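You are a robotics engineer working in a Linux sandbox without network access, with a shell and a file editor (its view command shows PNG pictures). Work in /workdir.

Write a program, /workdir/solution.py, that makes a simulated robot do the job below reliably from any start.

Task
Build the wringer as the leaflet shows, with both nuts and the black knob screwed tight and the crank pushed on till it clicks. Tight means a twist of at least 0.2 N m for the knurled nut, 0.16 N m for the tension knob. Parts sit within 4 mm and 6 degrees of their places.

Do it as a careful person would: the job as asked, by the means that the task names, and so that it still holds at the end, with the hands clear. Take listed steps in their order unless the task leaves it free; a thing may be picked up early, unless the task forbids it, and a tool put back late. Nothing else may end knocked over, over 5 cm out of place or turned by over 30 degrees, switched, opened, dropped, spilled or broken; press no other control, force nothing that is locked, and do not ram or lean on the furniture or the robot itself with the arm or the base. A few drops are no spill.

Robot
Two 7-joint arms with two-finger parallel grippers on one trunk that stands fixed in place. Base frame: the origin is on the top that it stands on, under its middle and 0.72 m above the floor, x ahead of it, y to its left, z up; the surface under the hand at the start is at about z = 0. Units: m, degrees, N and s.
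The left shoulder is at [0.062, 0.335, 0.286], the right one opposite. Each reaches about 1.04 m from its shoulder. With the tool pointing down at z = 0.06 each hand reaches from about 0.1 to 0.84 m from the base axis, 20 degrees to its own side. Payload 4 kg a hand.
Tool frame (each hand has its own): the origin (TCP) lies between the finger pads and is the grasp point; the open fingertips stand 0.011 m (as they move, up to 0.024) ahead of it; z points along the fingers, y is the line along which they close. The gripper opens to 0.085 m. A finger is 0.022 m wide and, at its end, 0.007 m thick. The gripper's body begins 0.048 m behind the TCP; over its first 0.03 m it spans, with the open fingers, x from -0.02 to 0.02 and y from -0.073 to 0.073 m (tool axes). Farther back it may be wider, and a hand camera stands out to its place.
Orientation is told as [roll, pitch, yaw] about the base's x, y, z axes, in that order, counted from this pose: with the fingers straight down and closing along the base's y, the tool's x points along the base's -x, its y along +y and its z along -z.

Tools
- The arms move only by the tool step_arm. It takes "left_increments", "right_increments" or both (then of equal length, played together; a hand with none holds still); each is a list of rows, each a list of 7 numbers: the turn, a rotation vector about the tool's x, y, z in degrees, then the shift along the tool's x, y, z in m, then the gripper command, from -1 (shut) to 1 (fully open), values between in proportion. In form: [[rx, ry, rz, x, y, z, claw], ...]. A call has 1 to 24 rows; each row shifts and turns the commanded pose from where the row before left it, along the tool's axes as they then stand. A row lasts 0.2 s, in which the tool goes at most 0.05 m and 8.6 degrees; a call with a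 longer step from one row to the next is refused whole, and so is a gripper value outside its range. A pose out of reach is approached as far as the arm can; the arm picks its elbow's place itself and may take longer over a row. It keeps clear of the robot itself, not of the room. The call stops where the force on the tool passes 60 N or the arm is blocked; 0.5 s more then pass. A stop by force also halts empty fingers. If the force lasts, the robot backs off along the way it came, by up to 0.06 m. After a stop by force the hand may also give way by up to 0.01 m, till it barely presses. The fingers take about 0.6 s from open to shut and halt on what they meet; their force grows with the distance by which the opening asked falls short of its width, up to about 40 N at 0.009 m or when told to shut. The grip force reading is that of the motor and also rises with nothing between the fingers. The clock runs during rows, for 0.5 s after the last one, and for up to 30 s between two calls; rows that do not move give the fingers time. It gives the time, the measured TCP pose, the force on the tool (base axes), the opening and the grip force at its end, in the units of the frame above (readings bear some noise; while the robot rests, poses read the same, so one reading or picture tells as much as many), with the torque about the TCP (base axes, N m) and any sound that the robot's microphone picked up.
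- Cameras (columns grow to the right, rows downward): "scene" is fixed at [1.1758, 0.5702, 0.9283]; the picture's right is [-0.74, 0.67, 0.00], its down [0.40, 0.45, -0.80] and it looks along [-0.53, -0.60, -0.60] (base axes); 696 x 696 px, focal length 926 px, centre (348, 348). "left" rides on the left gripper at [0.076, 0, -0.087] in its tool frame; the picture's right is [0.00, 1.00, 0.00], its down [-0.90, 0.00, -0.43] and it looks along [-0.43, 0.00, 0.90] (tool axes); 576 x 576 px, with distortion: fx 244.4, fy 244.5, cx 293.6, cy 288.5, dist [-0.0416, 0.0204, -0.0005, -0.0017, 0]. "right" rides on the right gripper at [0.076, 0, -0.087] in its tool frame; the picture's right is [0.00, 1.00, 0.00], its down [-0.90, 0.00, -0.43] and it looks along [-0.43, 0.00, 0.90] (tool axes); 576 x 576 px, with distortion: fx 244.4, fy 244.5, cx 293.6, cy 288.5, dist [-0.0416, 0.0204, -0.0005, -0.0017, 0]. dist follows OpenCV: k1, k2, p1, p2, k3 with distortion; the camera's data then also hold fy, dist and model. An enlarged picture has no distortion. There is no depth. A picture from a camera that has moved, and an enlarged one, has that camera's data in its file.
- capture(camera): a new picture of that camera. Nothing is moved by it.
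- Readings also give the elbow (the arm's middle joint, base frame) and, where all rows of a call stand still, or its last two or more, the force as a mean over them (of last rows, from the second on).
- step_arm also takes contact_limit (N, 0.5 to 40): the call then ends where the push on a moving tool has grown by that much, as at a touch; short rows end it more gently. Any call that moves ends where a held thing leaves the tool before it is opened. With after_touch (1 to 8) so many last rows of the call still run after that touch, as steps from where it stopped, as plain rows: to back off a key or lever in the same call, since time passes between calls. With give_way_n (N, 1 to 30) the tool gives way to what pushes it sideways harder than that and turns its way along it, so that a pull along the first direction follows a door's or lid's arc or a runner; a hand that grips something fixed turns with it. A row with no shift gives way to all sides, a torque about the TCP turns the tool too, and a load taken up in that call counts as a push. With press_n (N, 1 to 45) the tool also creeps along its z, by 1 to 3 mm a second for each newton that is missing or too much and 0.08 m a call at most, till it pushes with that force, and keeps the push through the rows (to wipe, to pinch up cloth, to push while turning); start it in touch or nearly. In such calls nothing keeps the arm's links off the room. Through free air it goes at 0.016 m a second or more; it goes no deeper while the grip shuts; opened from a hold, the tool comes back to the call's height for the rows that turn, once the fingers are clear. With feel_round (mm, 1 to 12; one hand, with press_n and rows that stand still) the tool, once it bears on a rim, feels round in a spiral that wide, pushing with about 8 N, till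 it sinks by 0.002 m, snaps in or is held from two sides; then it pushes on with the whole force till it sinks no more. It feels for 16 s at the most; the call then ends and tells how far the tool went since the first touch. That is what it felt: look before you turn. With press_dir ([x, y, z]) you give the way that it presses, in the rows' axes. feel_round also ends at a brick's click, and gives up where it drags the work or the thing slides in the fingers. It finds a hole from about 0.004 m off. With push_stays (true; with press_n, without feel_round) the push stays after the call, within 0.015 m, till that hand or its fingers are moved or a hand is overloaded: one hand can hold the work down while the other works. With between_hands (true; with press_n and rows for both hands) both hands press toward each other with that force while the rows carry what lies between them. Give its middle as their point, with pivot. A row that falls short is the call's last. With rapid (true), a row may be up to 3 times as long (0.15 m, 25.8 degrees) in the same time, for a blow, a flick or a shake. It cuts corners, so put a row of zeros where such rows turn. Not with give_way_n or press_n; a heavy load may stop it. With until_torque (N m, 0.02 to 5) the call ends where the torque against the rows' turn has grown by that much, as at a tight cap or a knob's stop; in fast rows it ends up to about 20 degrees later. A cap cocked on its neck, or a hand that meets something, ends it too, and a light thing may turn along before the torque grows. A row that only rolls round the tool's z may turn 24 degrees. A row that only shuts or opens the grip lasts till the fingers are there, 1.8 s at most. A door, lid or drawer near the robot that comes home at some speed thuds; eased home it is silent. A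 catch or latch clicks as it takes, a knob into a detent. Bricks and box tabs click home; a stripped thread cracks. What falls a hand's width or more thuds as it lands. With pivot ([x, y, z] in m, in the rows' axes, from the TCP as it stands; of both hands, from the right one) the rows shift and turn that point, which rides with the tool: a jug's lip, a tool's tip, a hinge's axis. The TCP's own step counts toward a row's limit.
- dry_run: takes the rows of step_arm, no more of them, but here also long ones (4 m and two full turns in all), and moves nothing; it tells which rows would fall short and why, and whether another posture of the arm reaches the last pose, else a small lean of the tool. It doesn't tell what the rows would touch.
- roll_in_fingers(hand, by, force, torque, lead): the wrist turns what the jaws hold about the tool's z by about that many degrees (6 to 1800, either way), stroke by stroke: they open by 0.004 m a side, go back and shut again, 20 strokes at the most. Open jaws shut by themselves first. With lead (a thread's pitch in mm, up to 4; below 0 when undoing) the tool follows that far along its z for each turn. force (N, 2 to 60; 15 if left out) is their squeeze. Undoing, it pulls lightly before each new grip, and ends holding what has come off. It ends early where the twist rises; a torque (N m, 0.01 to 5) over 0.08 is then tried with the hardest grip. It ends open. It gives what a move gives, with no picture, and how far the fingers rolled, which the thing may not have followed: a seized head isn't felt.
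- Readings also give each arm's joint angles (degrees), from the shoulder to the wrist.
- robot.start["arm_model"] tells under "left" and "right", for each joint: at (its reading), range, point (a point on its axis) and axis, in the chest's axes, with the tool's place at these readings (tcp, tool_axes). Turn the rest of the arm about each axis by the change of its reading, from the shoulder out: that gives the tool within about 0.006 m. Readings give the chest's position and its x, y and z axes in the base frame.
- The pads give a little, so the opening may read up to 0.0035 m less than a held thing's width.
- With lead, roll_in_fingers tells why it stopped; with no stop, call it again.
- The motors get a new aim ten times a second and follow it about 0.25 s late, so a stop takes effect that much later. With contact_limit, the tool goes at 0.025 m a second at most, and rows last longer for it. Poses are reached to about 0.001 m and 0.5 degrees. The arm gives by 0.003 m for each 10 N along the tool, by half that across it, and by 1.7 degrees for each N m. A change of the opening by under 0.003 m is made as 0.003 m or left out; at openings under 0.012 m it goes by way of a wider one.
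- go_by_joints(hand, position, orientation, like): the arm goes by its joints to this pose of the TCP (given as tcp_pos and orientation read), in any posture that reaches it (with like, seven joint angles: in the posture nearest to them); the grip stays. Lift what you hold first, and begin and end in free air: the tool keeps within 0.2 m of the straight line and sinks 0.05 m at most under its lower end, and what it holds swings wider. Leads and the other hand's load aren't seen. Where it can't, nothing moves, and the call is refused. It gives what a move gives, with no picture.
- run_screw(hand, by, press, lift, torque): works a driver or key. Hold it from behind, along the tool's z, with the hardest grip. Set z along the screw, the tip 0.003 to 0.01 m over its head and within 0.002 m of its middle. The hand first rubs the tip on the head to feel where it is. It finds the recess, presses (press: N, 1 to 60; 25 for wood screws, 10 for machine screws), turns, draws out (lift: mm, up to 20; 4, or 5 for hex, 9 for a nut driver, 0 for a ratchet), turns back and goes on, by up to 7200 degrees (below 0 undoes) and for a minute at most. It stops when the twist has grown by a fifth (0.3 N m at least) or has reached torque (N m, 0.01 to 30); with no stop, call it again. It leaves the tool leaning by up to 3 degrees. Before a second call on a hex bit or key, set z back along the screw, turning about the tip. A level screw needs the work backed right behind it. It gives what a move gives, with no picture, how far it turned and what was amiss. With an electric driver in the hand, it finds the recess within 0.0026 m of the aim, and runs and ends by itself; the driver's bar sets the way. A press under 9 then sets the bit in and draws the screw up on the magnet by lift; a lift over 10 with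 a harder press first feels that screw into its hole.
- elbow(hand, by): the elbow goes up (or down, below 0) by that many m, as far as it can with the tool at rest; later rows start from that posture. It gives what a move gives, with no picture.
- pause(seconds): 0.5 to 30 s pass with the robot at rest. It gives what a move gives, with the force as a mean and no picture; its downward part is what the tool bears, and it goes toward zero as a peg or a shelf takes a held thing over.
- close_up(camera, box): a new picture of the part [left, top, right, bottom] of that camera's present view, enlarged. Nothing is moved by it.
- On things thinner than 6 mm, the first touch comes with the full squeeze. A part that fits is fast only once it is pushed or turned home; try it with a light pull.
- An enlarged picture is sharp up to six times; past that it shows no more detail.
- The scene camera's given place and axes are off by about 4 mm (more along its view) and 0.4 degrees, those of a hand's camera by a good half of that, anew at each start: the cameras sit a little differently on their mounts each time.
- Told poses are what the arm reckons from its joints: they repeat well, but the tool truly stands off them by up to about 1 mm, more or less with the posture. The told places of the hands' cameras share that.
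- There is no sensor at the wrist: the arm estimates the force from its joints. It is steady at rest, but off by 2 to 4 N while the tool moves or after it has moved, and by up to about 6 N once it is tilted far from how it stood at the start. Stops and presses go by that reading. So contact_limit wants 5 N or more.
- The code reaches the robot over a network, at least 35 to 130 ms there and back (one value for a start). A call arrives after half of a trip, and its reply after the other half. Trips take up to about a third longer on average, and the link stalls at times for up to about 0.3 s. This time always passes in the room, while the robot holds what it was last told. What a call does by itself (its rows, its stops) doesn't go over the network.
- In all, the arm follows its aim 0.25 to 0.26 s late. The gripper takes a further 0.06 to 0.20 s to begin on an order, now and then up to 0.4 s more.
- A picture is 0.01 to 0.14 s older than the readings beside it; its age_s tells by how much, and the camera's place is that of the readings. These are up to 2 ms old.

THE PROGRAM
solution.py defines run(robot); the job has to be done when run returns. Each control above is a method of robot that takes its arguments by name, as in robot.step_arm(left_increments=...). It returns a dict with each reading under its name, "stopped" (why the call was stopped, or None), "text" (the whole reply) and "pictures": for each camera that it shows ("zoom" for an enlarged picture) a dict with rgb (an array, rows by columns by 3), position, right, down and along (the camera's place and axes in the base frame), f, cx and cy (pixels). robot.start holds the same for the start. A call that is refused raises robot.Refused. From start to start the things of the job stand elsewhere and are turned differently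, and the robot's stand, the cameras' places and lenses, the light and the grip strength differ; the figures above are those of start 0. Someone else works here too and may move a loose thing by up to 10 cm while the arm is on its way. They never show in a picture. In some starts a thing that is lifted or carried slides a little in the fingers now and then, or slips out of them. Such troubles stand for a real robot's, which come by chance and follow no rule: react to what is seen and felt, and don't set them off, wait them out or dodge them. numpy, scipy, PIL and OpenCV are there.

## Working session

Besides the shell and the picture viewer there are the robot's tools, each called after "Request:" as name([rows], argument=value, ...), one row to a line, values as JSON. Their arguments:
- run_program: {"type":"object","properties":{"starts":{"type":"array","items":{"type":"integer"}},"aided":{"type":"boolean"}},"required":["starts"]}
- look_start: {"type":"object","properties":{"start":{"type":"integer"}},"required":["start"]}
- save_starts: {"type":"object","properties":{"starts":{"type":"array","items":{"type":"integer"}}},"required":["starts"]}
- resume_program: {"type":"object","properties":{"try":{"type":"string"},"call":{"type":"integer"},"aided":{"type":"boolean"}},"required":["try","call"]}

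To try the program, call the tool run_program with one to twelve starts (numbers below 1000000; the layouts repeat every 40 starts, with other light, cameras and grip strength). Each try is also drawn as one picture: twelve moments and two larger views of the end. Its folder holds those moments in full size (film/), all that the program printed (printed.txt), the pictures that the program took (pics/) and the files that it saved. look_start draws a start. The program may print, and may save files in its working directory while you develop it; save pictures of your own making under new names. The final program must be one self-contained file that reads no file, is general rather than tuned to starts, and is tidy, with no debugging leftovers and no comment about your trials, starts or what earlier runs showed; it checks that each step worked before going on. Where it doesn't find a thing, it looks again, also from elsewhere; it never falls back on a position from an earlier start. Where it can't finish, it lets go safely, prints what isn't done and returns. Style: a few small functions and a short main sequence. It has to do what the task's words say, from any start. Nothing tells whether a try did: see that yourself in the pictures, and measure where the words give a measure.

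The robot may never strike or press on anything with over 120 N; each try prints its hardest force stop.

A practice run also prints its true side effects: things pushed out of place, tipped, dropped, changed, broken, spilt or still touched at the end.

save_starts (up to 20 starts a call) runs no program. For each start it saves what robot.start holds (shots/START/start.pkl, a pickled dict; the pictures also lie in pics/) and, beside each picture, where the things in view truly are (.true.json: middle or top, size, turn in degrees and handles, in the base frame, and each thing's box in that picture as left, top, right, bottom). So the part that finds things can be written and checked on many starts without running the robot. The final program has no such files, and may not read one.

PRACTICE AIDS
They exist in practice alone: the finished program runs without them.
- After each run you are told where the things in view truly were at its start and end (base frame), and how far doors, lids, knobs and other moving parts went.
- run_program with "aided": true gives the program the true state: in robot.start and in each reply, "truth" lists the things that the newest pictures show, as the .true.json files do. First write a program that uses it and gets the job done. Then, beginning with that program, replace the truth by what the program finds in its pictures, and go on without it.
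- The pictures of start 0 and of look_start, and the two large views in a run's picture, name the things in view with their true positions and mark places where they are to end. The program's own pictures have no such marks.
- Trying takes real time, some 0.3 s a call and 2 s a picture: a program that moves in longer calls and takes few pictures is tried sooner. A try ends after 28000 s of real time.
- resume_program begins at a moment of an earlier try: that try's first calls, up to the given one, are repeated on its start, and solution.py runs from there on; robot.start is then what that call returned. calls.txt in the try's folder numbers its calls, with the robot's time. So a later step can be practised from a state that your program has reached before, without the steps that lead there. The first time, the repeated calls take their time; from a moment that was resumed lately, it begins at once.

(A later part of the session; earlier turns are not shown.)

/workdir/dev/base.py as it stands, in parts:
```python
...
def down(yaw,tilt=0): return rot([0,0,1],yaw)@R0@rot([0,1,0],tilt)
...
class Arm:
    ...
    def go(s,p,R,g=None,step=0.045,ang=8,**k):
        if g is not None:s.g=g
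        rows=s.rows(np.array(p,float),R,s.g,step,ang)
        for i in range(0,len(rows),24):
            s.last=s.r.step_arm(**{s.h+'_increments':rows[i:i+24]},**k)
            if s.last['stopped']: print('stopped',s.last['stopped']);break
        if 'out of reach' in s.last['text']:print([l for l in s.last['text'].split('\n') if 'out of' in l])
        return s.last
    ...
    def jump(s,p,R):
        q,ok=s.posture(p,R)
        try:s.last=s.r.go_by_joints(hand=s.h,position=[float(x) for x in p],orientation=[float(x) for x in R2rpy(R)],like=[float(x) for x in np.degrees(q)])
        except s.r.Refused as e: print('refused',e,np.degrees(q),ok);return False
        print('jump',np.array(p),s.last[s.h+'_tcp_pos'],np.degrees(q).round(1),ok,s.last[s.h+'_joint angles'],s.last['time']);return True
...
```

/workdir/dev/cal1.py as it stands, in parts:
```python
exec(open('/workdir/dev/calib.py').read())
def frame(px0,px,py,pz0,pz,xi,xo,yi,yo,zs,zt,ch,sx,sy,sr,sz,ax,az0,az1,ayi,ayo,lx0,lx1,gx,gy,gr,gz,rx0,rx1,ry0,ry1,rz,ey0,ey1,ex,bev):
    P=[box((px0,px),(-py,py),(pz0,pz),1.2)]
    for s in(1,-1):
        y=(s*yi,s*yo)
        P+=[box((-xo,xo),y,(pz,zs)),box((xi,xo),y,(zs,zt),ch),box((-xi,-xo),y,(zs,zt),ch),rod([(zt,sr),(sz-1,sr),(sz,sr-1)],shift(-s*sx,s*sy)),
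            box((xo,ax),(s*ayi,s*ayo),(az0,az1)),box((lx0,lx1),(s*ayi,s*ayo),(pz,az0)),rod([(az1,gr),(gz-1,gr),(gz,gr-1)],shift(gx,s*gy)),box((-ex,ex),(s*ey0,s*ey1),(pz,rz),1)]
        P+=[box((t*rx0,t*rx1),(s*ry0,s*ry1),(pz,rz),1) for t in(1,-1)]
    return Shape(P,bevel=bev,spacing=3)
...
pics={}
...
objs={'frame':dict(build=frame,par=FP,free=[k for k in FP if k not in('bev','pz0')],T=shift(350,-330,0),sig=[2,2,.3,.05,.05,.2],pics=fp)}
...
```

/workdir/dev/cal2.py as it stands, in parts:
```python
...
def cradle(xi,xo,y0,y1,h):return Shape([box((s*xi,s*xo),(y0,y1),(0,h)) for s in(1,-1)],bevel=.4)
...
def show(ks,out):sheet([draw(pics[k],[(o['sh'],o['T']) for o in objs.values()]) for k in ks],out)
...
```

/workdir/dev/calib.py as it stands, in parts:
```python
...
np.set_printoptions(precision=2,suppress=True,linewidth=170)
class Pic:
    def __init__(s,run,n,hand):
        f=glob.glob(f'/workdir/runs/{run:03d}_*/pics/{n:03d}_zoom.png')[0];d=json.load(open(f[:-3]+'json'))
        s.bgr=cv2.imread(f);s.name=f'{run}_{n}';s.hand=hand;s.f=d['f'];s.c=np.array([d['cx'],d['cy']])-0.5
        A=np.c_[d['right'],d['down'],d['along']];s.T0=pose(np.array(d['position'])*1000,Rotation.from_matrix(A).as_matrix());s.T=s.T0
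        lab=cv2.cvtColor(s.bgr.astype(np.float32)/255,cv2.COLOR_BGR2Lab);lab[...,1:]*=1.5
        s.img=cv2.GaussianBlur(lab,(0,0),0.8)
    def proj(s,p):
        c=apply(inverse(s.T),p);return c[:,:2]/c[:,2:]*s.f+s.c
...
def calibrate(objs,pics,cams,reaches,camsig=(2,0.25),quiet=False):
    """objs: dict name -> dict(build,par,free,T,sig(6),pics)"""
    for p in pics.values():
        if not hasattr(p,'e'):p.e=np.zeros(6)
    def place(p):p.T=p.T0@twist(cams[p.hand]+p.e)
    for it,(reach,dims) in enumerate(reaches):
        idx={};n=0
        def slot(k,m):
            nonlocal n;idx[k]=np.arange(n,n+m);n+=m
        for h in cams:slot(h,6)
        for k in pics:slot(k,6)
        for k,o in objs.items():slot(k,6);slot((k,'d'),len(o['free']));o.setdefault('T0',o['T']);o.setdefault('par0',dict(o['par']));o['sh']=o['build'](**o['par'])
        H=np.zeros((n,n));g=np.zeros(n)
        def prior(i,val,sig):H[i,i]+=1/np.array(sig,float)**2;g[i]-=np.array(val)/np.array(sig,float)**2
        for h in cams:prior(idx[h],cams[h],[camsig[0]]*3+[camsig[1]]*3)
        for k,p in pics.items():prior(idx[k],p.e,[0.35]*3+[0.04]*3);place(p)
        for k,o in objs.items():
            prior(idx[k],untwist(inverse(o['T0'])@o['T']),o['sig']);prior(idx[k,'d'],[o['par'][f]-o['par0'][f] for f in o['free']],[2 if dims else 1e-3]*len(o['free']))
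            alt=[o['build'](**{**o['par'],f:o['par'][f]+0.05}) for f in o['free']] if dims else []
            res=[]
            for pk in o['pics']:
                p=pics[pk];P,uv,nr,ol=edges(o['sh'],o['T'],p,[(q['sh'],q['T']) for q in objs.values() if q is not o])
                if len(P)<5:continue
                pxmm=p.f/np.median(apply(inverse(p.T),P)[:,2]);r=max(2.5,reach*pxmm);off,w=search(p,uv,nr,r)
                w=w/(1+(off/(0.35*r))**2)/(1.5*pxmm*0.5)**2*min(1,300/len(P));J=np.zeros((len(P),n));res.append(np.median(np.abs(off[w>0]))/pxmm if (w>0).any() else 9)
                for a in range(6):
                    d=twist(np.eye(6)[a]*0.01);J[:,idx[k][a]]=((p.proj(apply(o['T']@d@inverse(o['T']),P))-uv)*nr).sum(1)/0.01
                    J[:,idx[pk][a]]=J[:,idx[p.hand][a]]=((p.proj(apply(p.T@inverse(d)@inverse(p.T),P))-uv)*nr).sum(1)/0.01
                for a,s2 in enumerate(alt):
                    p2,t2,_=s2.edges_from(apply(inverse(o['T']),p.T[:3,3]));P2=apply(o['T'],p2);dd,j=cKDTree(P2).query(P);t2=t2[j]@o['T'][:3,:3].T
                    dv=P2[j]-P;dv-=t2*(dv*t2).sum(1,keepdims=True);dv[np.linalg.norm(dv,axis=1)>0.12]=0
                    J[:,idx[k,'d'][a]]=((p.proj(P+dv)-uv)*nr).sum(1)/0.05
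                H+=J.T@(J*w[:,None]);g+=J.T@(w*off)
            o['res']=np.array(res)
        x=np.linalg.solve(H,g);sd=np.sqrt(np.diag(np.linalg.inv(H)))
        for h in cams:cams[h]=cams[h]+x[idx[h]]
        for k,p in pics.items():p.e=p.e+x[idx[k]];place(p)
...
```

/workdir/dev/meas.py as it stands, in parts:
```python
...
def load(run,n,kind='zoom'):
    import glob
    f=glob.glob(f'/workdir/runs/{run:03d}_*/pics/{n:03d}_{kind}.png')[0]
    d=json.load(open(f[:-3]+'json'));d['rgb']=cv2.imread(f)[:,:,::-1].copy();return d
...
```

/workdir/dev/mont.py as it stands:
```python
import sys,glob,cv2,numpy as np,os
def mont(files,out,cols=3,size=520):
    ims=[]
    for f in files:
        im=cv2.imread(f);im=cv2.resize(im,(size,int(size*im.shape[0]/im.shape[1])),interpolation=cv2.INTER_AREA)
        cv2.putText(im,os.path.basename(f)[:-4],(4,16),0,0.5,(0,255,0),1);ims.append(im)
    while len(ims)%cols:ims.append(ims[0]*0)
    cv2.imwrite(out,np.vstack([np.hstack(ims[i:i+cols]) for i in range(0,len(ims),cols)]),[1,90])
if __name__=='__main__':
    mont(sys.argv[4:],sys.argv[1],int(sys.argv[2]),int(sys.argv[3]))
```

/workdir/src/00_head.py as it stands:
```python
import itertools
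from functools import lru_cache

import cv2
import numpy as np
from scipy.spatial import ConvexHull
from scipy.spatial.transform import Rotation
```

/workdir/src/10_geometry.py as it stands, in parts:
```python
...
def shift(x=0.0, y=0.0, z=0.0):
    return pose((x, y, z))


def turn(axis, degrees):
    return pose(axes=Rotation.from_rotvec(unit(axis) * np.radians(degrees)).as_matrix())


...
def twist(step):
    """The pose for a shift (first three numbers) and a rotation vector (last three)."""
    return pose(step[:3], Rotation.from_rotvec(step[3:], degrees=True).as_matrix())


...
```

View /workdir/pics/m1.jpg

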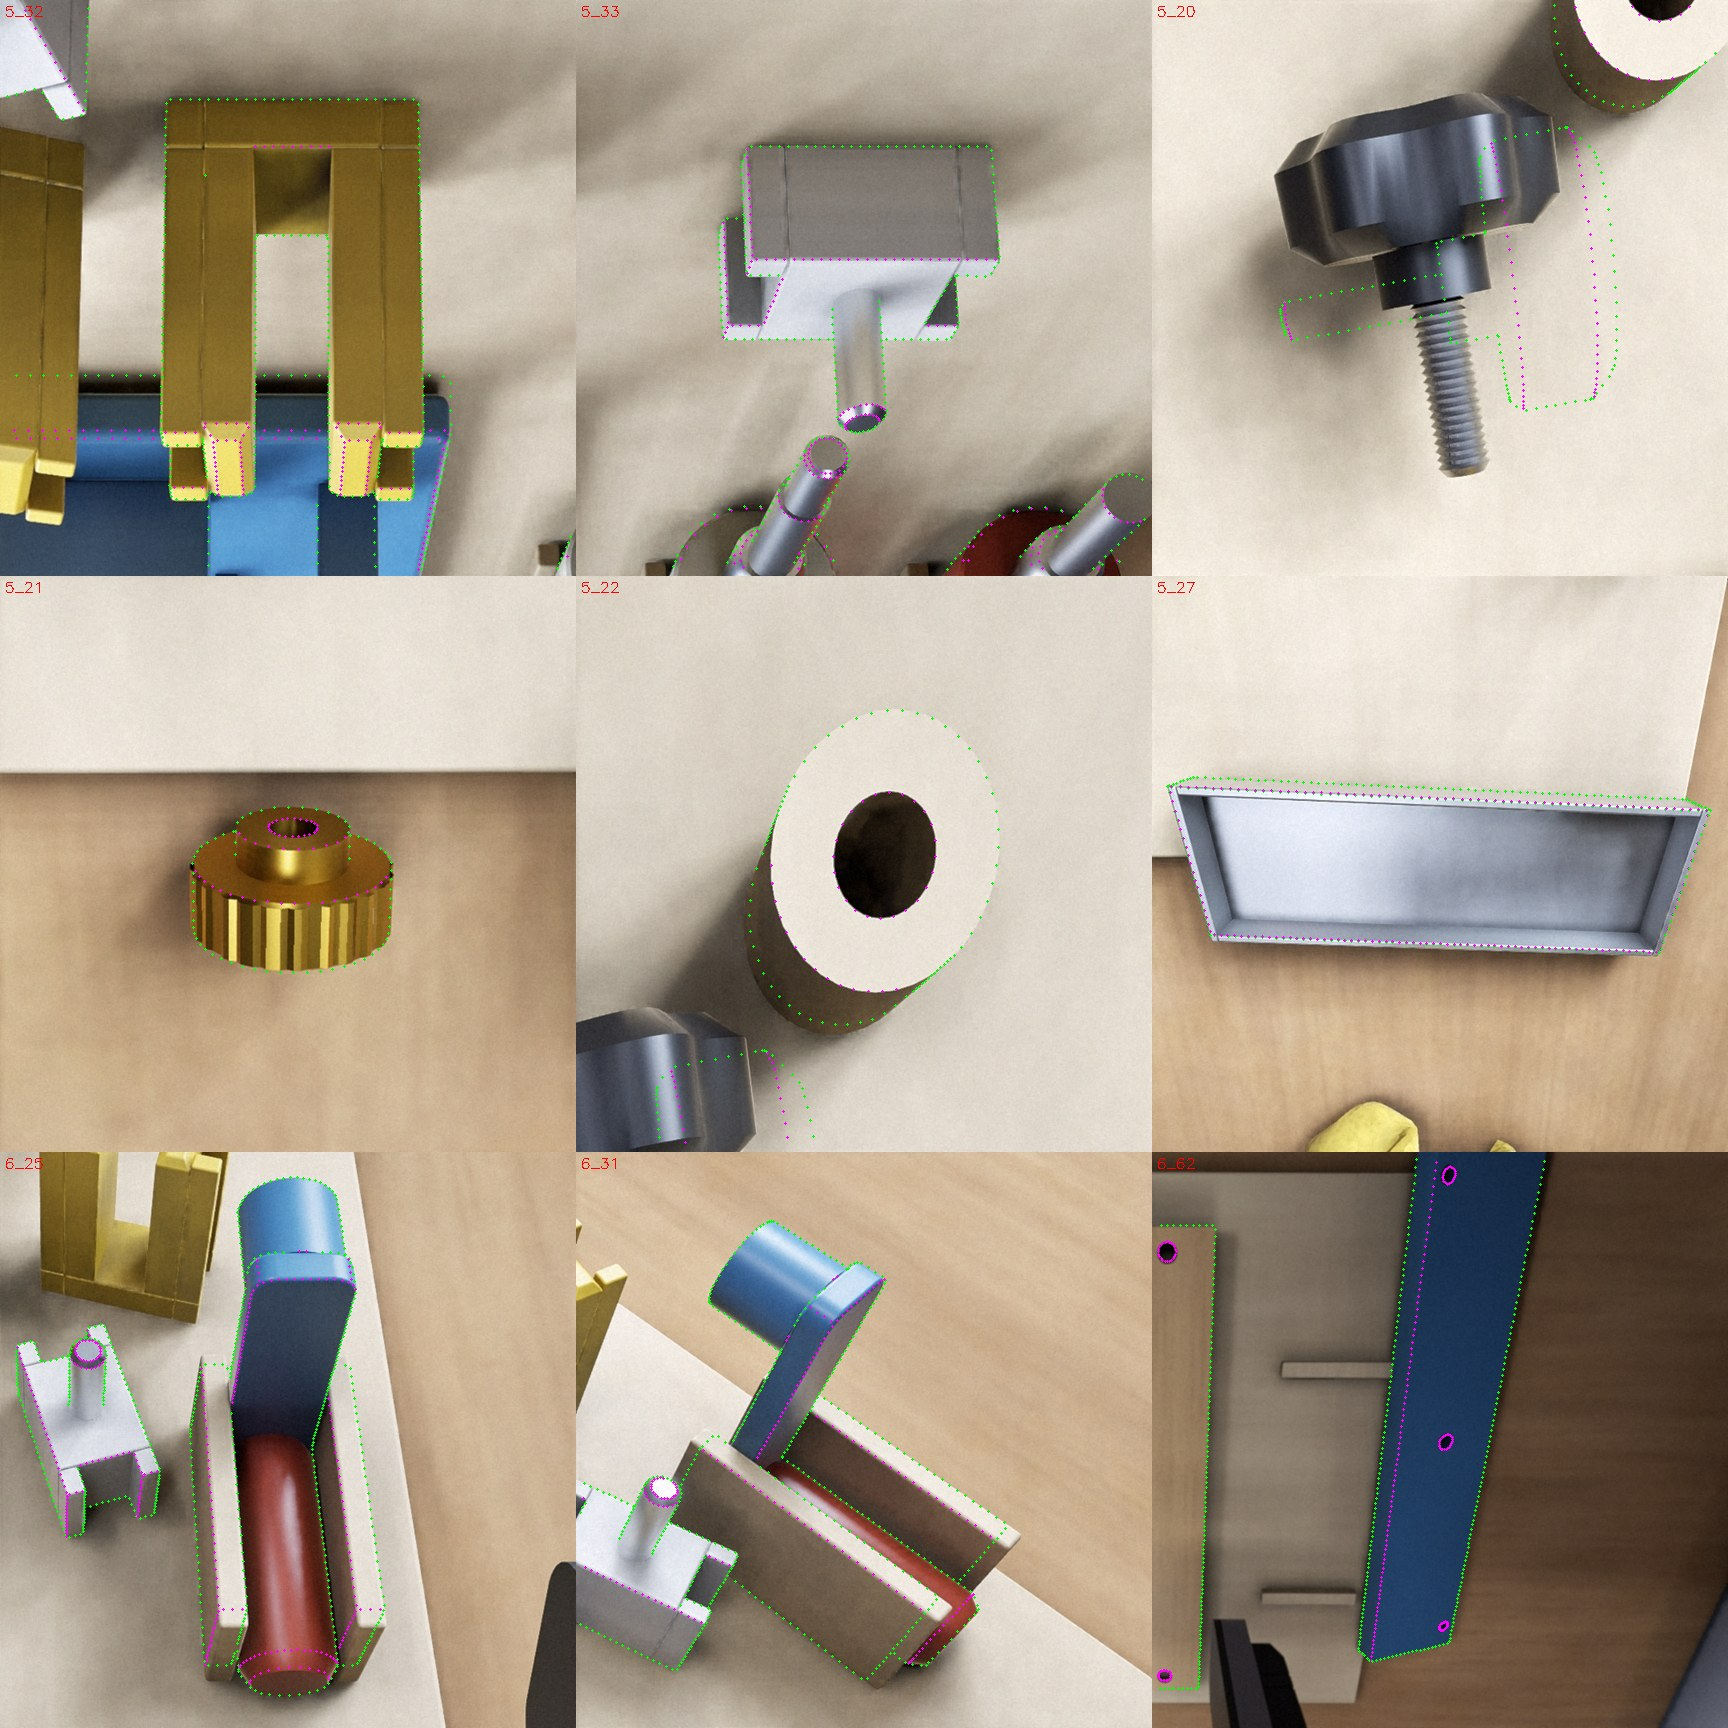

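```bash
cd /workdir; python3 - <<'E'
s=open('dev/calib.py').read()
s=s.replace("def place(p):p.T=p.T0@twist(cams[p.hand]+p.e)","def place(p):\n        if not hasattr(p,'f0'):p.f0=p.f\n        p.T=p.T0@twist(cams[p.hand][:6]+p.e);p.f=p.f0*(1+cams[p.hand][6]/100)")
s=s.replace("for h in cams:slot(h,6)","for h in cams:slot(h,7)").replace("[camsig[0]]*3+[camsig[1]]*3)","[camsig[0]]*3+[camsig[1]]*3+[FSIG])")
s=s.replace("                for a,s2 in enumerate(alt):","                J[:,idx[p.hand][6]]=((uv-p.c)*nr).sum(1)/100\n                for a,s2 in enumerate(alt):")
s=s.replace("class Pic:","FSIG=1\nclass Pic:")
open('dev/calib.py','w').write(s)
E
cat > dev/cal3.py <<'E'
exec(open('/workdir/dev/cal2.py').read().split("if __name__=='__main__':\n    calibrate(objs,pics,cams,[(3,0)")[0])
import pickle
st,c=pickle.load(open('/workdir/dev/cal2.pkl','rb'))
def up(k,fix={},T=None,**par):
    o=objs[k];o['par']={**st[k][0],**par,**fix};o['free']=[f for f in o['free'] if f not in fix]
    if T is not None:o['T']=T
up('frame',dict(sy=125,gy=125),py=150,pz=22)
up('fork',dict(y=11,lx=21));up('block',dict(y=11,lx=21,zt=45));up('block2',dict(y=11,lx=21,zt=45));up('stand',h=24)
up('knob',dict(h=46),shift(530,32,26.5)@turn(Z,7)@turn(X,-90)@shift(z=-23)@turn(Z,0),rs=3)
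objs['knob']['T']=shift(530,32,26.5)@turn(Z,7)@turn(X,90)@shift(z=-23)
up('pan',dict(x=29,y=100,h=24),shift(379,106,20)@turn(Z,88)@turn(Y,-15)@shift(z=-12),w=2)
up('drive',dict(r=21,ya=141,ys=159),ra=6,rs=5);up('press',dict(r=21,ya=141),ra=6)
up('bar',dict(x=13,y=136,h=8));up('feed',dict(x=23,y=136,h=8));up('bridge',dict(x=30,y=140,h=14));up('crank');up('cradle',y0=-33,y1=32)
for k in('bar','feed'):objs[k]['sig']=[.5,.5,3,.1,.1,.3]
cams={'left':np.r_[c['left'],0],'right':np.r_[1.5,0,2,0,0,0,0]}
calibrate(objs,pics,cams,[(3,0),(2,0),(2,1),(1.5,1),(1,1),(.8,1),(.6,1)])
show(['5_20','5_27','5_56','6_61','6_23','5_49'],'/workdir/pics/m1.jpg')
pickle.dump(({k:(o['par'],o['T']) for k,o in objs.items()},cams),open('/workdir/dev/cal3.pkl','wb'))
print({k:p.e[:3].round(1).tolist() for k,p in pics.items() if np.abs(p.e[:3]).max()>.4})
E
time python3 dev/cal3.py
```

```text
left [-1.94 -2.37 -0.64 -0.05  0.16  0.    0.08] [0.17 0.2  0.28 0.04 0.03 0.03 0.11]
right [ 1.45  0.73  3.43 -0.05 -0.02  0.13  0.02] [0.15 0.14 0.29 0.02 0.02 0.03 0.1 ]
frame [ 349.96 -329.67    0.01    0.02    0.02   -0.03] res [0.33 0.13 0.12 0.39 0.36 0.24 0.2  0.16 0.3  0.12 0.17 0.42 0.4  0.14 0.41 0.19 0.45 0.26 0.15 0.11]
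    px0=-60.14(0.08), px=85.45(0.07), py=148.43(0.11), pz=23.21(0.29), xi=15.08(0.03), xo=30.94(0.03), yi=119.05(0.06), yo=130.99(0.07), zs=77.76(0.28), zt=198.34(0.26), ch=1.87(0.06), sx=23.01(0.06), sr=2.97(0.04), sz=224.39(0.28), ax=77.92(0.12), az0=88.56(0.30), az1=99.80(0.27), ayi=119.30(0.08), ayo=130.94(0.10), lx0=56.75(0.11), lx1=69.53(0.10), gx=62.04(0.07), gr=3.87(0.04), gz=114.28(0.26), rx0=30.96(0.09), rx1=35.46(0.08), ry0=57.88(0.19), ry1=81.78(0.19), rz=27.79(0.32), ey0=100.63(0.16), ey1=106.27(0.14), ex=11.87(0.16)
fork [ 400.23 -114.59    8.79    0.08   -0.04   -0.02] res [0.04 0.06 0.08 0.11 0.13]
    bx=14.64(0.07), zb=8.44(0.29), sx=6.51(0.05), ch=1.86(0.07), ly=6.66(0.07), lz=59.89(0.16)
block [ 480.31 -119.7     8.81   -0.03   -0.01   -0.06] res [0.06 0.04 0.05 0.06 0.06]
    bx=14.62(0.09), zb=21.64(0.14), ly=6.72(0.08), r=3.99(0.05), ch=1.18(0.09)
block2 [353.32 -64.75   8.82  -0.04  -0.02 106.64] res [0.06 0.06 0.05 0.05]
    bx=14.54(0.10), zb=21.81(0.16), ly=6.61(0.07), r=3.98(0.06), ch=1.17(0.09)
buf [542.26 -77.76   8.97   0.     0.01   0.  ] res [0.03 0.03]
    r=11.00(0.07), h=15.88(0.24), ri=4.49(0.12)
buf2 [ 578.28 -147.71    8.97   -0.01    0.01   -0.  ] res [0.04 0.04]
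    r=10.98(0.07), h=15.85(0.20), ri=4.41(0.16)
stand [503.27  -4.98   9.     0.05  -0.02   0.01] res [0.05 0.05 0.21]
    r=11.19(0.09), h=26.01(0.84), ri=4.95(0.13)
nut [540.67 105.79  13.57 -89.78   1.51  -1.52] res [0.1]
    r=13.45(0.17), rc=7.71(0.25), zc=5.06(0.23), ri=3.30(0.26)
knob [526.92  54.99  26.52  89.19   7.28   7.34] res [0.16]
    rs=3.50(0.16), zs=24.20(0.26), rn=7.74(0.31), zn=31.31(0.50), r=18.54(0.31), c0=0.21(0.68), c1=2.87(0.25)
pan [379.05 109.29   8.52   9.99 -11.49  88.18] res [0.43]
    w=1.34(0.26)
drive [ 490.79 -329.79   29.61    0.07   -0.     -0.05] res [0.26 0.19 0.2  0.13 0.09 0.14]
    yb=97.29(0.09), rc=8.69(0.12), yc=112.79(0.13), cc=1.17(0.18), ra=5.77(0.07), rs=4.73(0.08)
press [ 563.84 -329.78   29.72    0.01    0.     -0.05] res [0.07 0.1  0.13 0.07]
    yb=97.15(0.12), rc=8.96(0.13), yc=112.78(0.18), cc=1.37(0.22), ra=5.92(0.08)
bar [ 435.27 -544.58   15.54   -0.12    0.06   90.01] res [0.07 0.07 0.21 0.56 0.14]
    hy=125.09(0.15), r=4.54(0.10)
feed [ 435.21 -622.77   15.18   -0.02    0.06   89.97] res [0.07 0.08 0.07 0.51 0.1 ]
    hy=125.18(0.12), r=4.21(0.07)
bridge [ 467.98 -773.31    9.48   12.41  -12.36   92.29] res [0.14 0.11 0.22 0.17]
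    hx=22.27(0.17), hy=124.24(0.18), r=3.27(0.10), rc=4.16(0.09)
crank [311.39 -84.75  77.4    0.02   0.75   0.08] res [0.06 0.12 0.06 0.08 0.22]
    r=10.48(0.06), yh=19.20(0.12), ri=5.16(0.20), ax=10.23(0.06), ya=25.81(0.11), zt=10.12(0.21), zb=67.17(0.68), zh=58.35(0.30), rh=10.72(0.14), ye=81.48(0.24), c=3.93(0.39)
cradle [310.3  -40.     8.98   0.01  -0.01   0.02] res [0.04 0.06 0.05 0.05 0.11]
    xi=11.03(0.05), xo=16.93(0.05), y0=-32.59(0.23), y1=33.09(0.22), h=31.49(0.19)
{'6_46': [0.1, -0.3, -0.5]}
real	0m51.747s
user	0m51.398s
sys	0m0.412s
```

View /workdir/pics/m1.jpg

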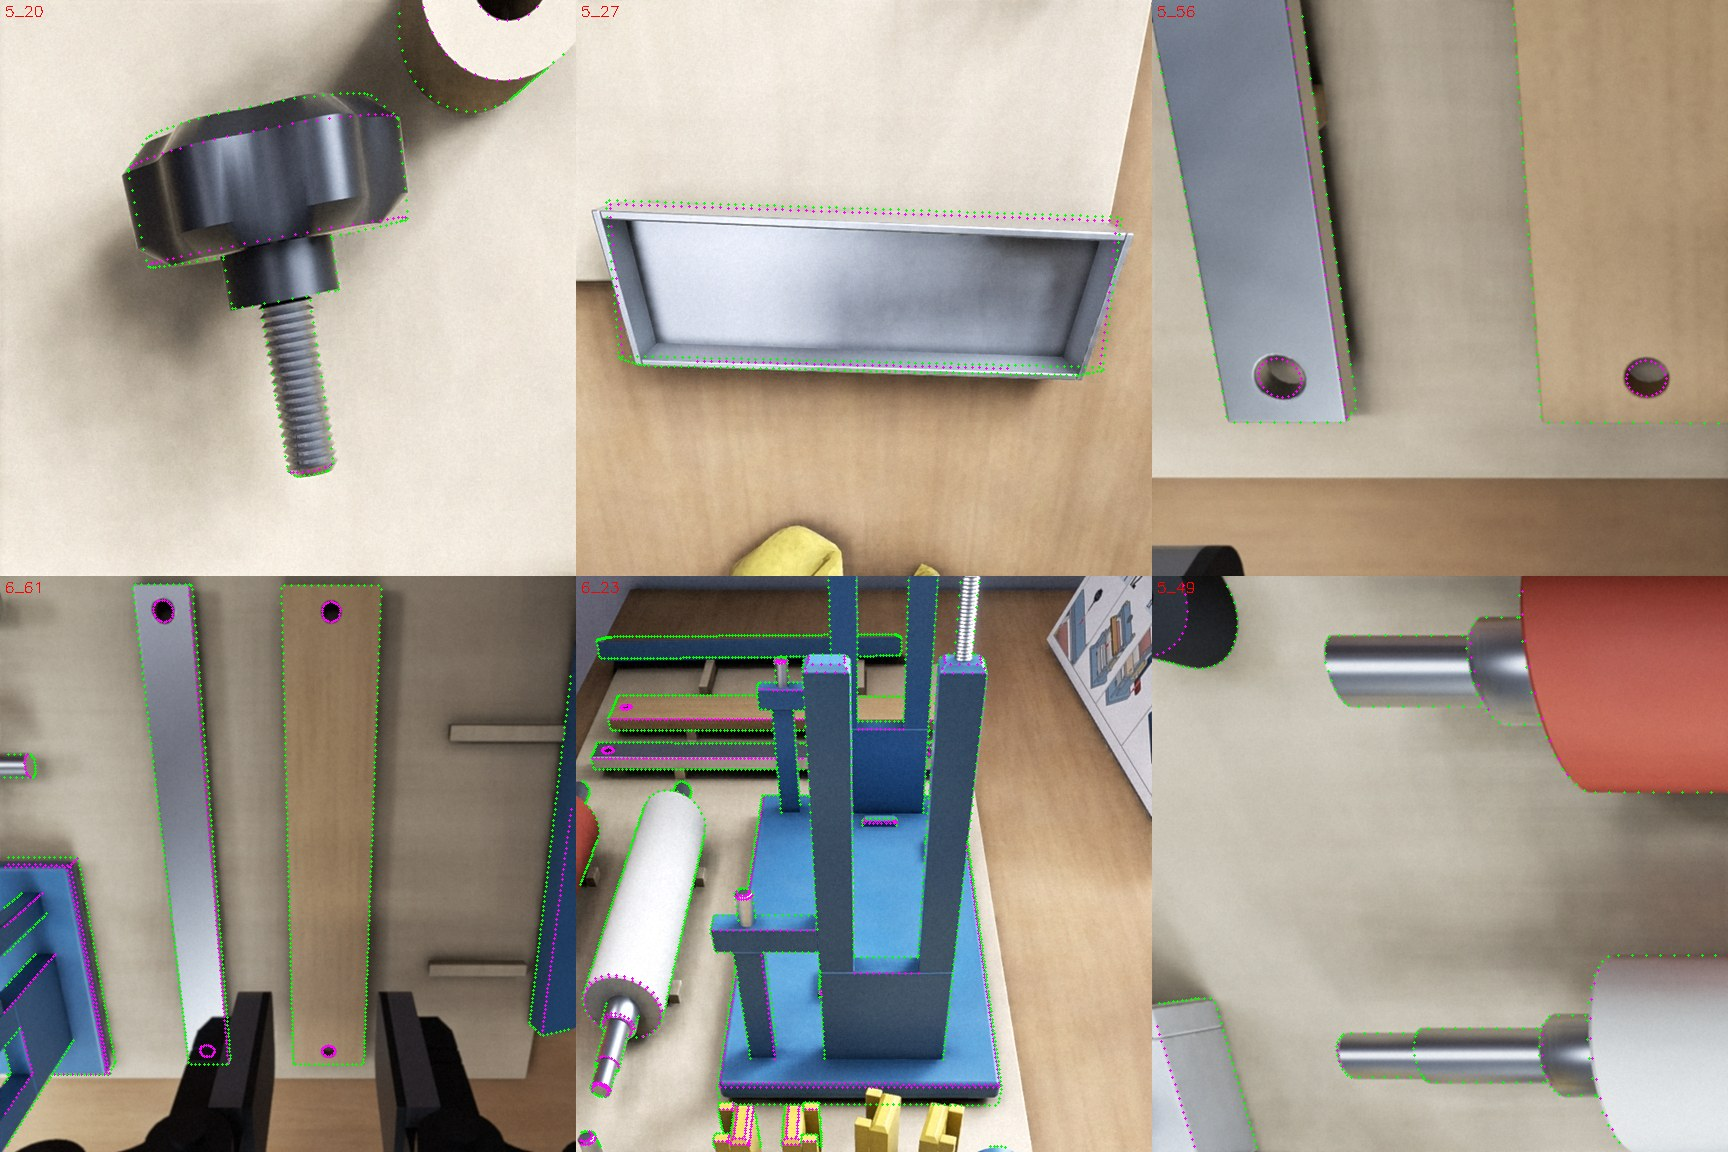

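```bash
cd /workdir
cat dev/base.py > solution.py; cat >> solution.py <<'E'
def run(robot):
    L=Arm(robot,'left');R=Arm(robot,'right')
    L.jump([0.3,0.45,0.3],down(180))
    R.jump([0.25,-0.05,0.3],down(180));R.go([0.22,-0.1,0.1],down(180))
    def s(tag,rows,**k):
        r=robot.step_arm(right_increments=rows,**k);R.last=r
        print(tag,r['time'],r['right_tcp_pos'],r['right_orientation'],r['right_force'],r['right_grip_width'],r['right_gripper_force'],r['stopped']);return r
    for i in range(3):s('zero',[[0,0,0,0,0,0,1]])
    for i in range(2):
        s('fwd',[[0,0,0,0.04,0,0,1]]*3);s('zero',[[0,0,0,0,0,0,1]]);s('back',[[0,0,0,-0.04,0,0,1]]*3);s('zero',[[0,0,0,0,0,0,1]]*3)
    for i in range(5):s('tiny',[[0,0,0,0.0003,0,0,1]])
    for i in range(3):s('tinyback',[[0,0,0,-0.0003,0,0,1]])
    for g in(0.5,0,-0.5,-0.7,-1):s(f'grip{g}',[[0,0,0,0,0,0,g]])
    r=s('touch',[[0,0,0,0,0,0.01,-1]]*10,contact_limit=8);print(r['text'])
    for i in range(2):s('zero',[[0,0,0,0,0,0,-1]]*2)
    s('push',[[0,0,0,0,0,0.003,-1]])
    for i in range(2):s('zero',[[0,0,0,0,0,0,-1]]*2)
    s('push',[[0,0,0,0,0,0.003,-1]]);s('up',[[0,0,0,0,0,-0.003,-1]]);s('up',[[0,0,0,0,0,-0.02,-1]])
    r=s('touch slow',[[0,0,0,0,0,0.001,-1]]*24,contact_limit=6)
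    r=s('press',[[0,0,0,0,0,0,-1]]*10,press_n=15);print(r['text'])
    s('zero',[[0,0,0,0,0,0,-1]]*2);s('up',[[0,0,0,0,0,-0.04,-1]]*2)
    print(robot.dry_run(right_increments=[[0,0,0,0.5,0,0,1]]))
E
```

```text
(no output)
```

Request:
run_program(starts=[23], aided=true)

```text
start 23: the program ran to its end; ended at 62 s after 41 calls; force stops 0; side effects: none; picture: runs/007_start23/film.png
truly, at the start (base frame, m): drip pan middle [0.398, 0.121, 0.021], turned 163.0 degrees; drive roller middle [0.541, -0.271, 0.03], turned 180.0 degrees; pressure roller middle [0.614, -0.28, 0.03], turned 180.0 degrees; bearing fork middle [0.45, -0.065, 0.039], turned 90.0 degrees; pressure block middle [0.538, -0.039, 0.032], turned 180.0 degrees; rubber buffer middle [0.632, -0.096, 0.017], turned 42.0 degrees; bearing fork middle [0.42, 0.004, 0.039], turned 82.0 degrees; pressure block middle [0.494, -0.019, 0.032], turned -7.0 degrees; rubber buffer middle [0.592, -0.045, 0.017], turned -45.0 degrees; pressure bar middle [0.485, -0.495, 0.021], turned 180.0 degrees; bridge plate middle [0.485, -0.665, 0.024], turned -180.0 degrees; feed board middle [0.485, -0.573, 0.021], turned 180.0 degrees; knurled nut middle [0.625, 0.042, 0.017], turned 81.0 degrees; knurled nut middle [0.581, 0.147, 0.017], turned 152.0 degrees; tension knob middle [0.553, 0.045, 0.036], turned 90.0 degrees; crank middle [0.361, 0.006, 0.049], turned -180.0 degrees
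truly, at the end (base frame, m): drip pan middle [0.398, 0.121, 0.021], turned 163.0 degrees; drive roller middle [0.541, -0.271, 0.03], turned 180.0 degrees; pressure roller middle [0.614, -0.28, 0.03], turned 180.0 degrees; bearing fork middle [0.45, -0.065, 0.039], turned 90.0 degrees; pressure block middle [0.538, -0.039, 0.032], turned 180.0 degrees; rubber buffer middle [0.632, -0.096, 0.017], turned 42.0 degrees; bearing fork middle [0.42, 0.004, 0.039], turned 82.0 degrees; pressure block middle [0.494, -0.019, 0.032], turned -7.0 degrees; rubber buffer middle [0.592, -0.045, 0.017], turned -45.0 degrees; pressure bar middle [0.485, -0.495, 0.021], turned 180.0 degrees; bridge plate middle [0.485, -0.665, 0.024], turned -180.0 degrees; feed board middle [0.485, -0.573, 0.021], turned 180.0 degrees; knurled nut middle [0.625, 0.042, 0.017], turned 81.0 degrees; knurled nut middle [0.581, 0.147, 0.017], turned 152.0 degrees; tension knob middle [0.553, 0.045, 0.036], turned 90.0 degrees; crank middle [0.361, 0.006, 0.049], turned -180.0 degrees
p 61.4 [0.221, -0.1009, 0.0985] [0.2, 0.3, -179.9] [0.1, -0.4, -0.2] 0.0 28.9 None
{'stopped': None, 'text': 'every row is in reach', 'every row is in reach': '', 'truth': [{'name': 'drip pan', 'centre': [0.398, 0.121, 0.021], 'size': [0.2, 0.058, 0.024], 'yaw': 163.0, 'tilt': 0, 'foot_top_z': [0.009, 0.033]}, {'name': 'drive roller', 'centre': [0.541, -0.271, 0.03], 'size': [0.042, 0.042, 0.3], 'yaw': 180.0, 'tilt': 90, 'foot_top_z': [0.008, 0.052]}, {'name': 'pressure roller', 'centre': [0.614, -0.28, 0.03], 'size': [0.042, 0.042, 0.282], 'yaw': 180.0, 'tilt': 90, 'foot_top_z': [0.008, 0.052]}, {'name': 'bearing fork', 'centre': [0.45, -0.065, 0.039], 'size': [0.022, 0.042, 0.06], 'yaw': 90.0, 'tilt': 0, 'foot_top_z': [0.009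, 0.069]}, {'name': 'pressure block', 'centre': [0.538, -0.039, 0.032], 'size': [0.022, 0.042, 0.045], 'yaw': 180.0, 'tilt': 0, 'foot_top_z': [0.009, 0.054]}, {'name': 'rubber buffer', 'centre': [0.632, -0.096, 0.017], 'size': [0.022, 0.021, 0.016], 'yaw': 42.0, 'tilt': 0, 'foot_top_z': [0.009, 0.025]}, {'name': 'bearing fork', 'centre': [0.42, 0.004, 0.039], 'size': [0.022, 0.042, 0.06], 'yaw': 82.0, 'tilt': 0, 'foot_top_z': [0.009, 0.069]}, {'name': 'pressure block', 'centre': [0.494, -0.019, 0.032], 'size': [0.022, 0.042, 0.045], 'yaw': -7.0, 'tilt': 0, 'foot_top_z': [0.009, 0.054]}, {'name': 'rubber buffer', 'centre': [0.592, -0.045, 0.017], 'size': [0.022, 0.021, 0.016], 'yaw': -45.0, 'tilt': 0, 'foot_top_z': [0.009, 0.025]}, {'name': 'pressure bar', 'centre': [0.485, -0.495, 0.021], 'size': [0.272, 0.026, 0.008], 'yaw': 180.0, 'tilt': 0, 'foot_top_z': [0.017, 0.025]}, {'name': 'bridge plate', 'centre': [0.485, -0.665, 0.024], 'size': [0.28, 0.06, 0.014], 'yaw': -180.0, 'tilt': 0, 'foot_top_z': [0.017, 0.031]}, {'name': 'feed board', 'centre': [0.485, -0.573, 0.021], 'size': [0.272, 0.046, 0.008], 'yaw': 180.0, 'tilt': 0, 'foot_top_z': [0.017, 0.025]}, {'name': 'knurled nut', 'centre': [0.625, 0.042, 0.017], 'size': [0.027, 0.027, 0.015], 'yaw': 81.0, 'tilt': 0, 'foot_top_z': [0.009, 0.024]}, {'name': 'knurled nut', 'centre': [0.581, 0.147, 0.017], 'size': [0.027, 0.027, 0.015], 'yaw': 152.0, 'tilt': 0, 'foot_top_z': [0.009, 0.024]}, {'name': 'tension knob', 'centre': [0.553, 0.045, 0.036], 'size': [0.035, 0.035, 0.046], 'yaw': 90.0, 'tilt': 0, 'foot_top_z': [0.013, 0.059]}, {'name': 'crank', 'centre': [0.361, 0.006, 0.049], 'size': [0.079, 0.021, 0.082], 'yaw': -180.0, 'tilt': 90, 'foot_top_z': [0.009, 0.088]}], 'pictures': {}}
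```

```bash
cd /workdir; D=$(ls -d runs/*_start23|tail -1); head -45 $D/printed.txt | cut -c1-250 | grep -v '^left\|^chest'
```

```text
jump [0.3  0.45 0.3 ] [0.3003, 0.4502, 0.3002] [-26.9  -4.2   0.  112.   -0.   72.2  26.9] True [-23.0, -4.5, 3.6, 112.1, 0.2, 72.1, 26.6] 6.5
jump [ 0.25 -0.05  0.3 ] [0.2499, -0.0498, 0.2996] [ 55.6   5.3   0.  102.4  -0.   72.3 -55.6] True [54.3, 5.3, -1.4, 102.4, 0.0, 72.2, -55.6] 16.8
zero 19.4 [0.2203, -0.1012, 0.1009] [0.3, 0.2, -179.9] [-0.9, -0.3, 1.0] 0.0852 0.0 None
zero 20.2 [0.2202, -0.1013, 0.1008] [0.3, 0.2, -179.9] [-0.7, -0.4, 1.1] 0.0852 0.1 None
zero 21.0 [0.2202, -0.1013, 0.1008] [0.3, 0.2, -179.9] [-0.8, -0.4, 1.1] 0.0852 0.2 None
fwd 22.3 [0.3409, -0.1011, 0.1009] [0.3, 0.1, -179.9] [-0.7, -0.2, -0.5] 0.0852 0.1 None
zero 23.1 [0.3407, -0.1012, 0.101] [0.3, 0.2, -179.9] [-0.7, -0.4, -0.4] 0.0852 0.1 None
back 24.2 [0.22, -0.1011, 0.1003] [0.3, 0.4, -179.9] [0.6, -0.3, 0.1] 0.0852 0.0 None
zero 25.4 [0.2204, -0.1011, 0.1004] [0.3, 0.2, -179.9] [0.9, -0.4, 0.2] 0.0852 0.1 None
fwd 26.6 [0.3406, -0.1015, 0.1004] [0.3, -0.1, -179.9] [-1.3, 0.5, 0.5] 0.0852 0.1 None
zero 27.4 [0.3405, -0.1011, 0.1007] [0.3, 0.2, -179.9] [-1.2, -0.3, 0.0] 0.0852 0.0 None
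back 28.5 [0.2201, -0.1015, 0.1004] [0.3, 0.4, -179.9] [0.7, -0.8, -0.2] 0.0852 0.0 None
zero 29.7 [0.2205, -0.1014, 0.1005] [0.3, 0.2, -179.9] [0.2, -0.4, 0.2] 0.0852 0.1 None
tiny 30.5 [0.2205, -0.1014, 0.1005] [0.3, 0.2, -179.9] [0.1, -0.3, 0.3] 0.0852 0.1 None
tiny 31.3 [0.2211, -0.1008, 0.1004] [0.3, 0.2, -179.9] [-0.7, -0.8, 0.5] 0.0852 0.1 None
tiny 32.1 [0.221, -0.1008, 0.1004] [0.3, 0.2, -179.9] [-0.6, -0.9, 0.6] 0.0852 0.1 None
tiny 32.8 [0.2211, -0.1008, 0.1004] [0.3, 0.2, -179.9] [-0.7, -0.9, 0.4] 0.0852 0.0 None
tiny 33.6 [0.221, -0.1008, 0.1004] [0.3, 0.2, -179.9] [-0.6, -0.6, 0.5] 0.0852 0.0 None
tinyback 34.4 [0.221, -0.1008, 0.1004] [0.3, 0.2, -179.9] [-0.5, -0.7, 0.4] 0.0852 0.1 None
tinyback 35.1 [0.221, -0.1008, 0.1004] [0.3, 0.2, -179.9] [-0.9, -0.6, 0.3] 0.0852 0.1 None
tinyback 35.9 [0.221, -0.1008, 0.1004] [0.3, 0.2, -179.9] [-0.8, -0.7, 0.6] 0.0852 0.1 None
grip0.5 37.1 [0.221, -0.1008, 0.1003] [0.3, 0.2, -179.9] [-0.5, -0.6, 0.6] 0.064 0.1 None
grip0 38.3 [0.221, -0.1008, 0.1003] [0.3, 0.2, -179.9] [-0.6, -0.7, 0.4] 0.042 0.0 None
grip-0.5 39.5 [0.221, -0.1008, 0.1003] [0.3, 0.2, -179.9] [-0.6, -0.7, 0.5] 0.0211 0.0 None
grip-0.7 40.5 [0.221, -0.1007, 0.1002] [0.3, 0.2, -179.9] [-0.7, -0.6, 0.6] 0.0132 0.1 None
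grip-1 41.5 [0.221, -0.1007, 0.1002] [0.3, 0.2, -179.9] [-0.6, -0.8, 0.4] 0.0 29.9 None
touch 45.5 [0.2213, -0.1009, 0.024] [0.3, 0.1, -179.9] [1.1, -0.1, 1.9] 0.0 29.7 stopped in row 9 (right hand): the force on the tool changed by as much as was asked; the commanded pose now lies on the row's line, as far along as the tool got
time: 45.5
right_tcp_pos: [0.2213, -0.1009, 0.024]
right_orientation: [0.3, 0.1, -179.9]
right_force: [1.1, -0.1, 1.9]
right_ft_torque: [-0.02, 0.29, 0.01]
right_grip_width: 0.0
right_gripper_force: 29.7
right_joint angles: [54.7, 32.1, -0.2, 137.3, 2.0, 10.8, -56.8]
right_elbow: [0.1931, -0.151, 0.6421]
right joints allow a turn about the tool's z of: [200.0, -310.0]
```

```bash
cd /workdir; D=$(ls -d runs/*_start23|tail -1); tail -n +46 $D/printed.txt | cut -c1-250 | grep -v '^left\|^chest\|truth'
```

```text
stopped in row 9 (right hand): the force on the tool changed by as much as was asked; the commanded pose now lies on the row's line, as far along as the tool got
zero 46.5 [0.2213, -0.101, 0.024] [0.3, 0.2, -179.9] [1.2, -0.3, 1.3] 0.0 29.5 None
zero 47.5 [0.2214, -0.1009, 0.024] [0.3, 0.2, -179.9] [1.0, -0.5, 1.4] 0.0 29.3 None
push 48.2 [0.2214, -0.1009, 0.0239] [0.2, 0.1, -179.9] [0.7, -1.5, 9.3] 0.0 29.2 None
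zero 49.2 [0.2214, -0.1009, 0.0239] [0.3, 0.1, -179.9] [0.8, -1.4, 9.3] 0.0 29.0 None
zero 50.2 [0.2214, -0.1009, 0.0239] [0.3, 0.1, -179.9] [0.8, -1.4, 9.5] 0.0 29.2 None
push 50.9 [0.2214, -0.101, 0.0239] [0.2, 0.1, -179.9] [0.3, -2.3, 18.0] 0.0 29.1 None
up 51.7 [0.2214, -0.1009, 0.0239] [0.3, 0.1, -179.9] [0.6, -1.4, 9.6] 0.0 29.5 None
up 52.5 [0.2209, -0.1016, 0.0405] [0.3, 0.2, -179.9] [-0.7, -0.4, -1.1] 0.0 30.0 None
touch slow 56.9 [0.2211, -0.1012, 0.0237] [0.3, 0.2, -179.9] [-1.1, -0.2, 2.0] 0.0 29.5 stopped in row 19 (right hand): the force on the tool changed by as much as was asked; the commanded pose now lies on the row's line, as far along as the tool got
press 59.5 [0.2212, -0.1012, 0.0236] [0.2, 0.1, -179.9] [-1.7, -2.0, 16.0] 0.0 29.3 None
time: 59.5
right_tcp_pos: [0.2212, -0.1012, 0.0236]
right_orientation: [0.2, 0.1, -179.9]
right_force: [-1.7, -2.0, 16.0]
right_mean force: [-1.61, -1.64, 14.35]
right_ft_torque: [0.05, 0.03, 0.03]
right_grip_width: 0.0
right_gripper_force: 29.3
right_joint angles: [54.6, 32.1, -0.2, 137.4, 1.7, 10.6, -56.4]
right_elbow: [0.1941, -0.1508, 0.642]
right joints allow a turn about the tool's z of: [190.0, -310.0]
zero 60.4 [0.2212, -0.1012, 0.0236] [0.2, 0.1, -179.9] [-1.8, -1.8, 16.0] 0.0 29.6 None
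up 61.4 [0.221, -0.1009, 0.0985] [0.2, 0.3, -179.9] [0.1, -0.4, -0.2] 0.0 28.9 None
```

```bash
cd /workdir
python3 - <<'E'
exec(open('/workdir/dev/calib.py').read())
cams={'left':np.array([-1.94,-2.37,-0.64,-0.05,0.16,0]),'right':np.array([1.45,0.73,2.5,-0.05,-0.02,0.13])}
def ortho(run,n,h,z,x0,x1,y0,y1,s=2):
    p=Pic(run,n,h);p.T=p.T0@twist(cams[h])
    ys,xs=np.meshgrid(np.arange(y0,y1,1/s),np.arange(x0,x1,1/s));uv=p.proj(np.c_[xs.ravel()+350,ys.ravel()-330,np.full(xs.size,z)]).reshape(*xs.shape,2).astype(np.float32)
    im=cv2.remap(p.bgr,uv[...,0],uv[...,1],cv2.INTER_LINEAR)
    for x in range(int(np.ceil(x0/20))*20,x1,20):cv2.line(im,(0,int((x-x0)*s)),(8,int((x-x0)*s)),(0,0,255));cv2.putText(im,str(x),(10,int((x-x0)*s)+4),0,.35,(0,0,255))
    for y in range(int(np.ceil(y0/20))*20,y1,20):cv2.line(im,(int((y-y0)*s),0),(int((y-y0)*s),8),(0,0,255));cv2.putText(im,str(y),(int((y-y0)*s)-12,18),0,.3,(0,0,255))
    return im
a=ortho(6,61,'right',17,-90,290,-450,-190);b=ortho(6,62,'right',9,-90,290,-480,-300);c=ortho(5,48,'right',15,-90,290,-150,150)
d=ortho(5,27,'left',9,-90,290,380,480)
cv2.imwrite('pics/m1.jpg',np.hstack([b,a,c,d]))
E
```

```text
(no output)
```

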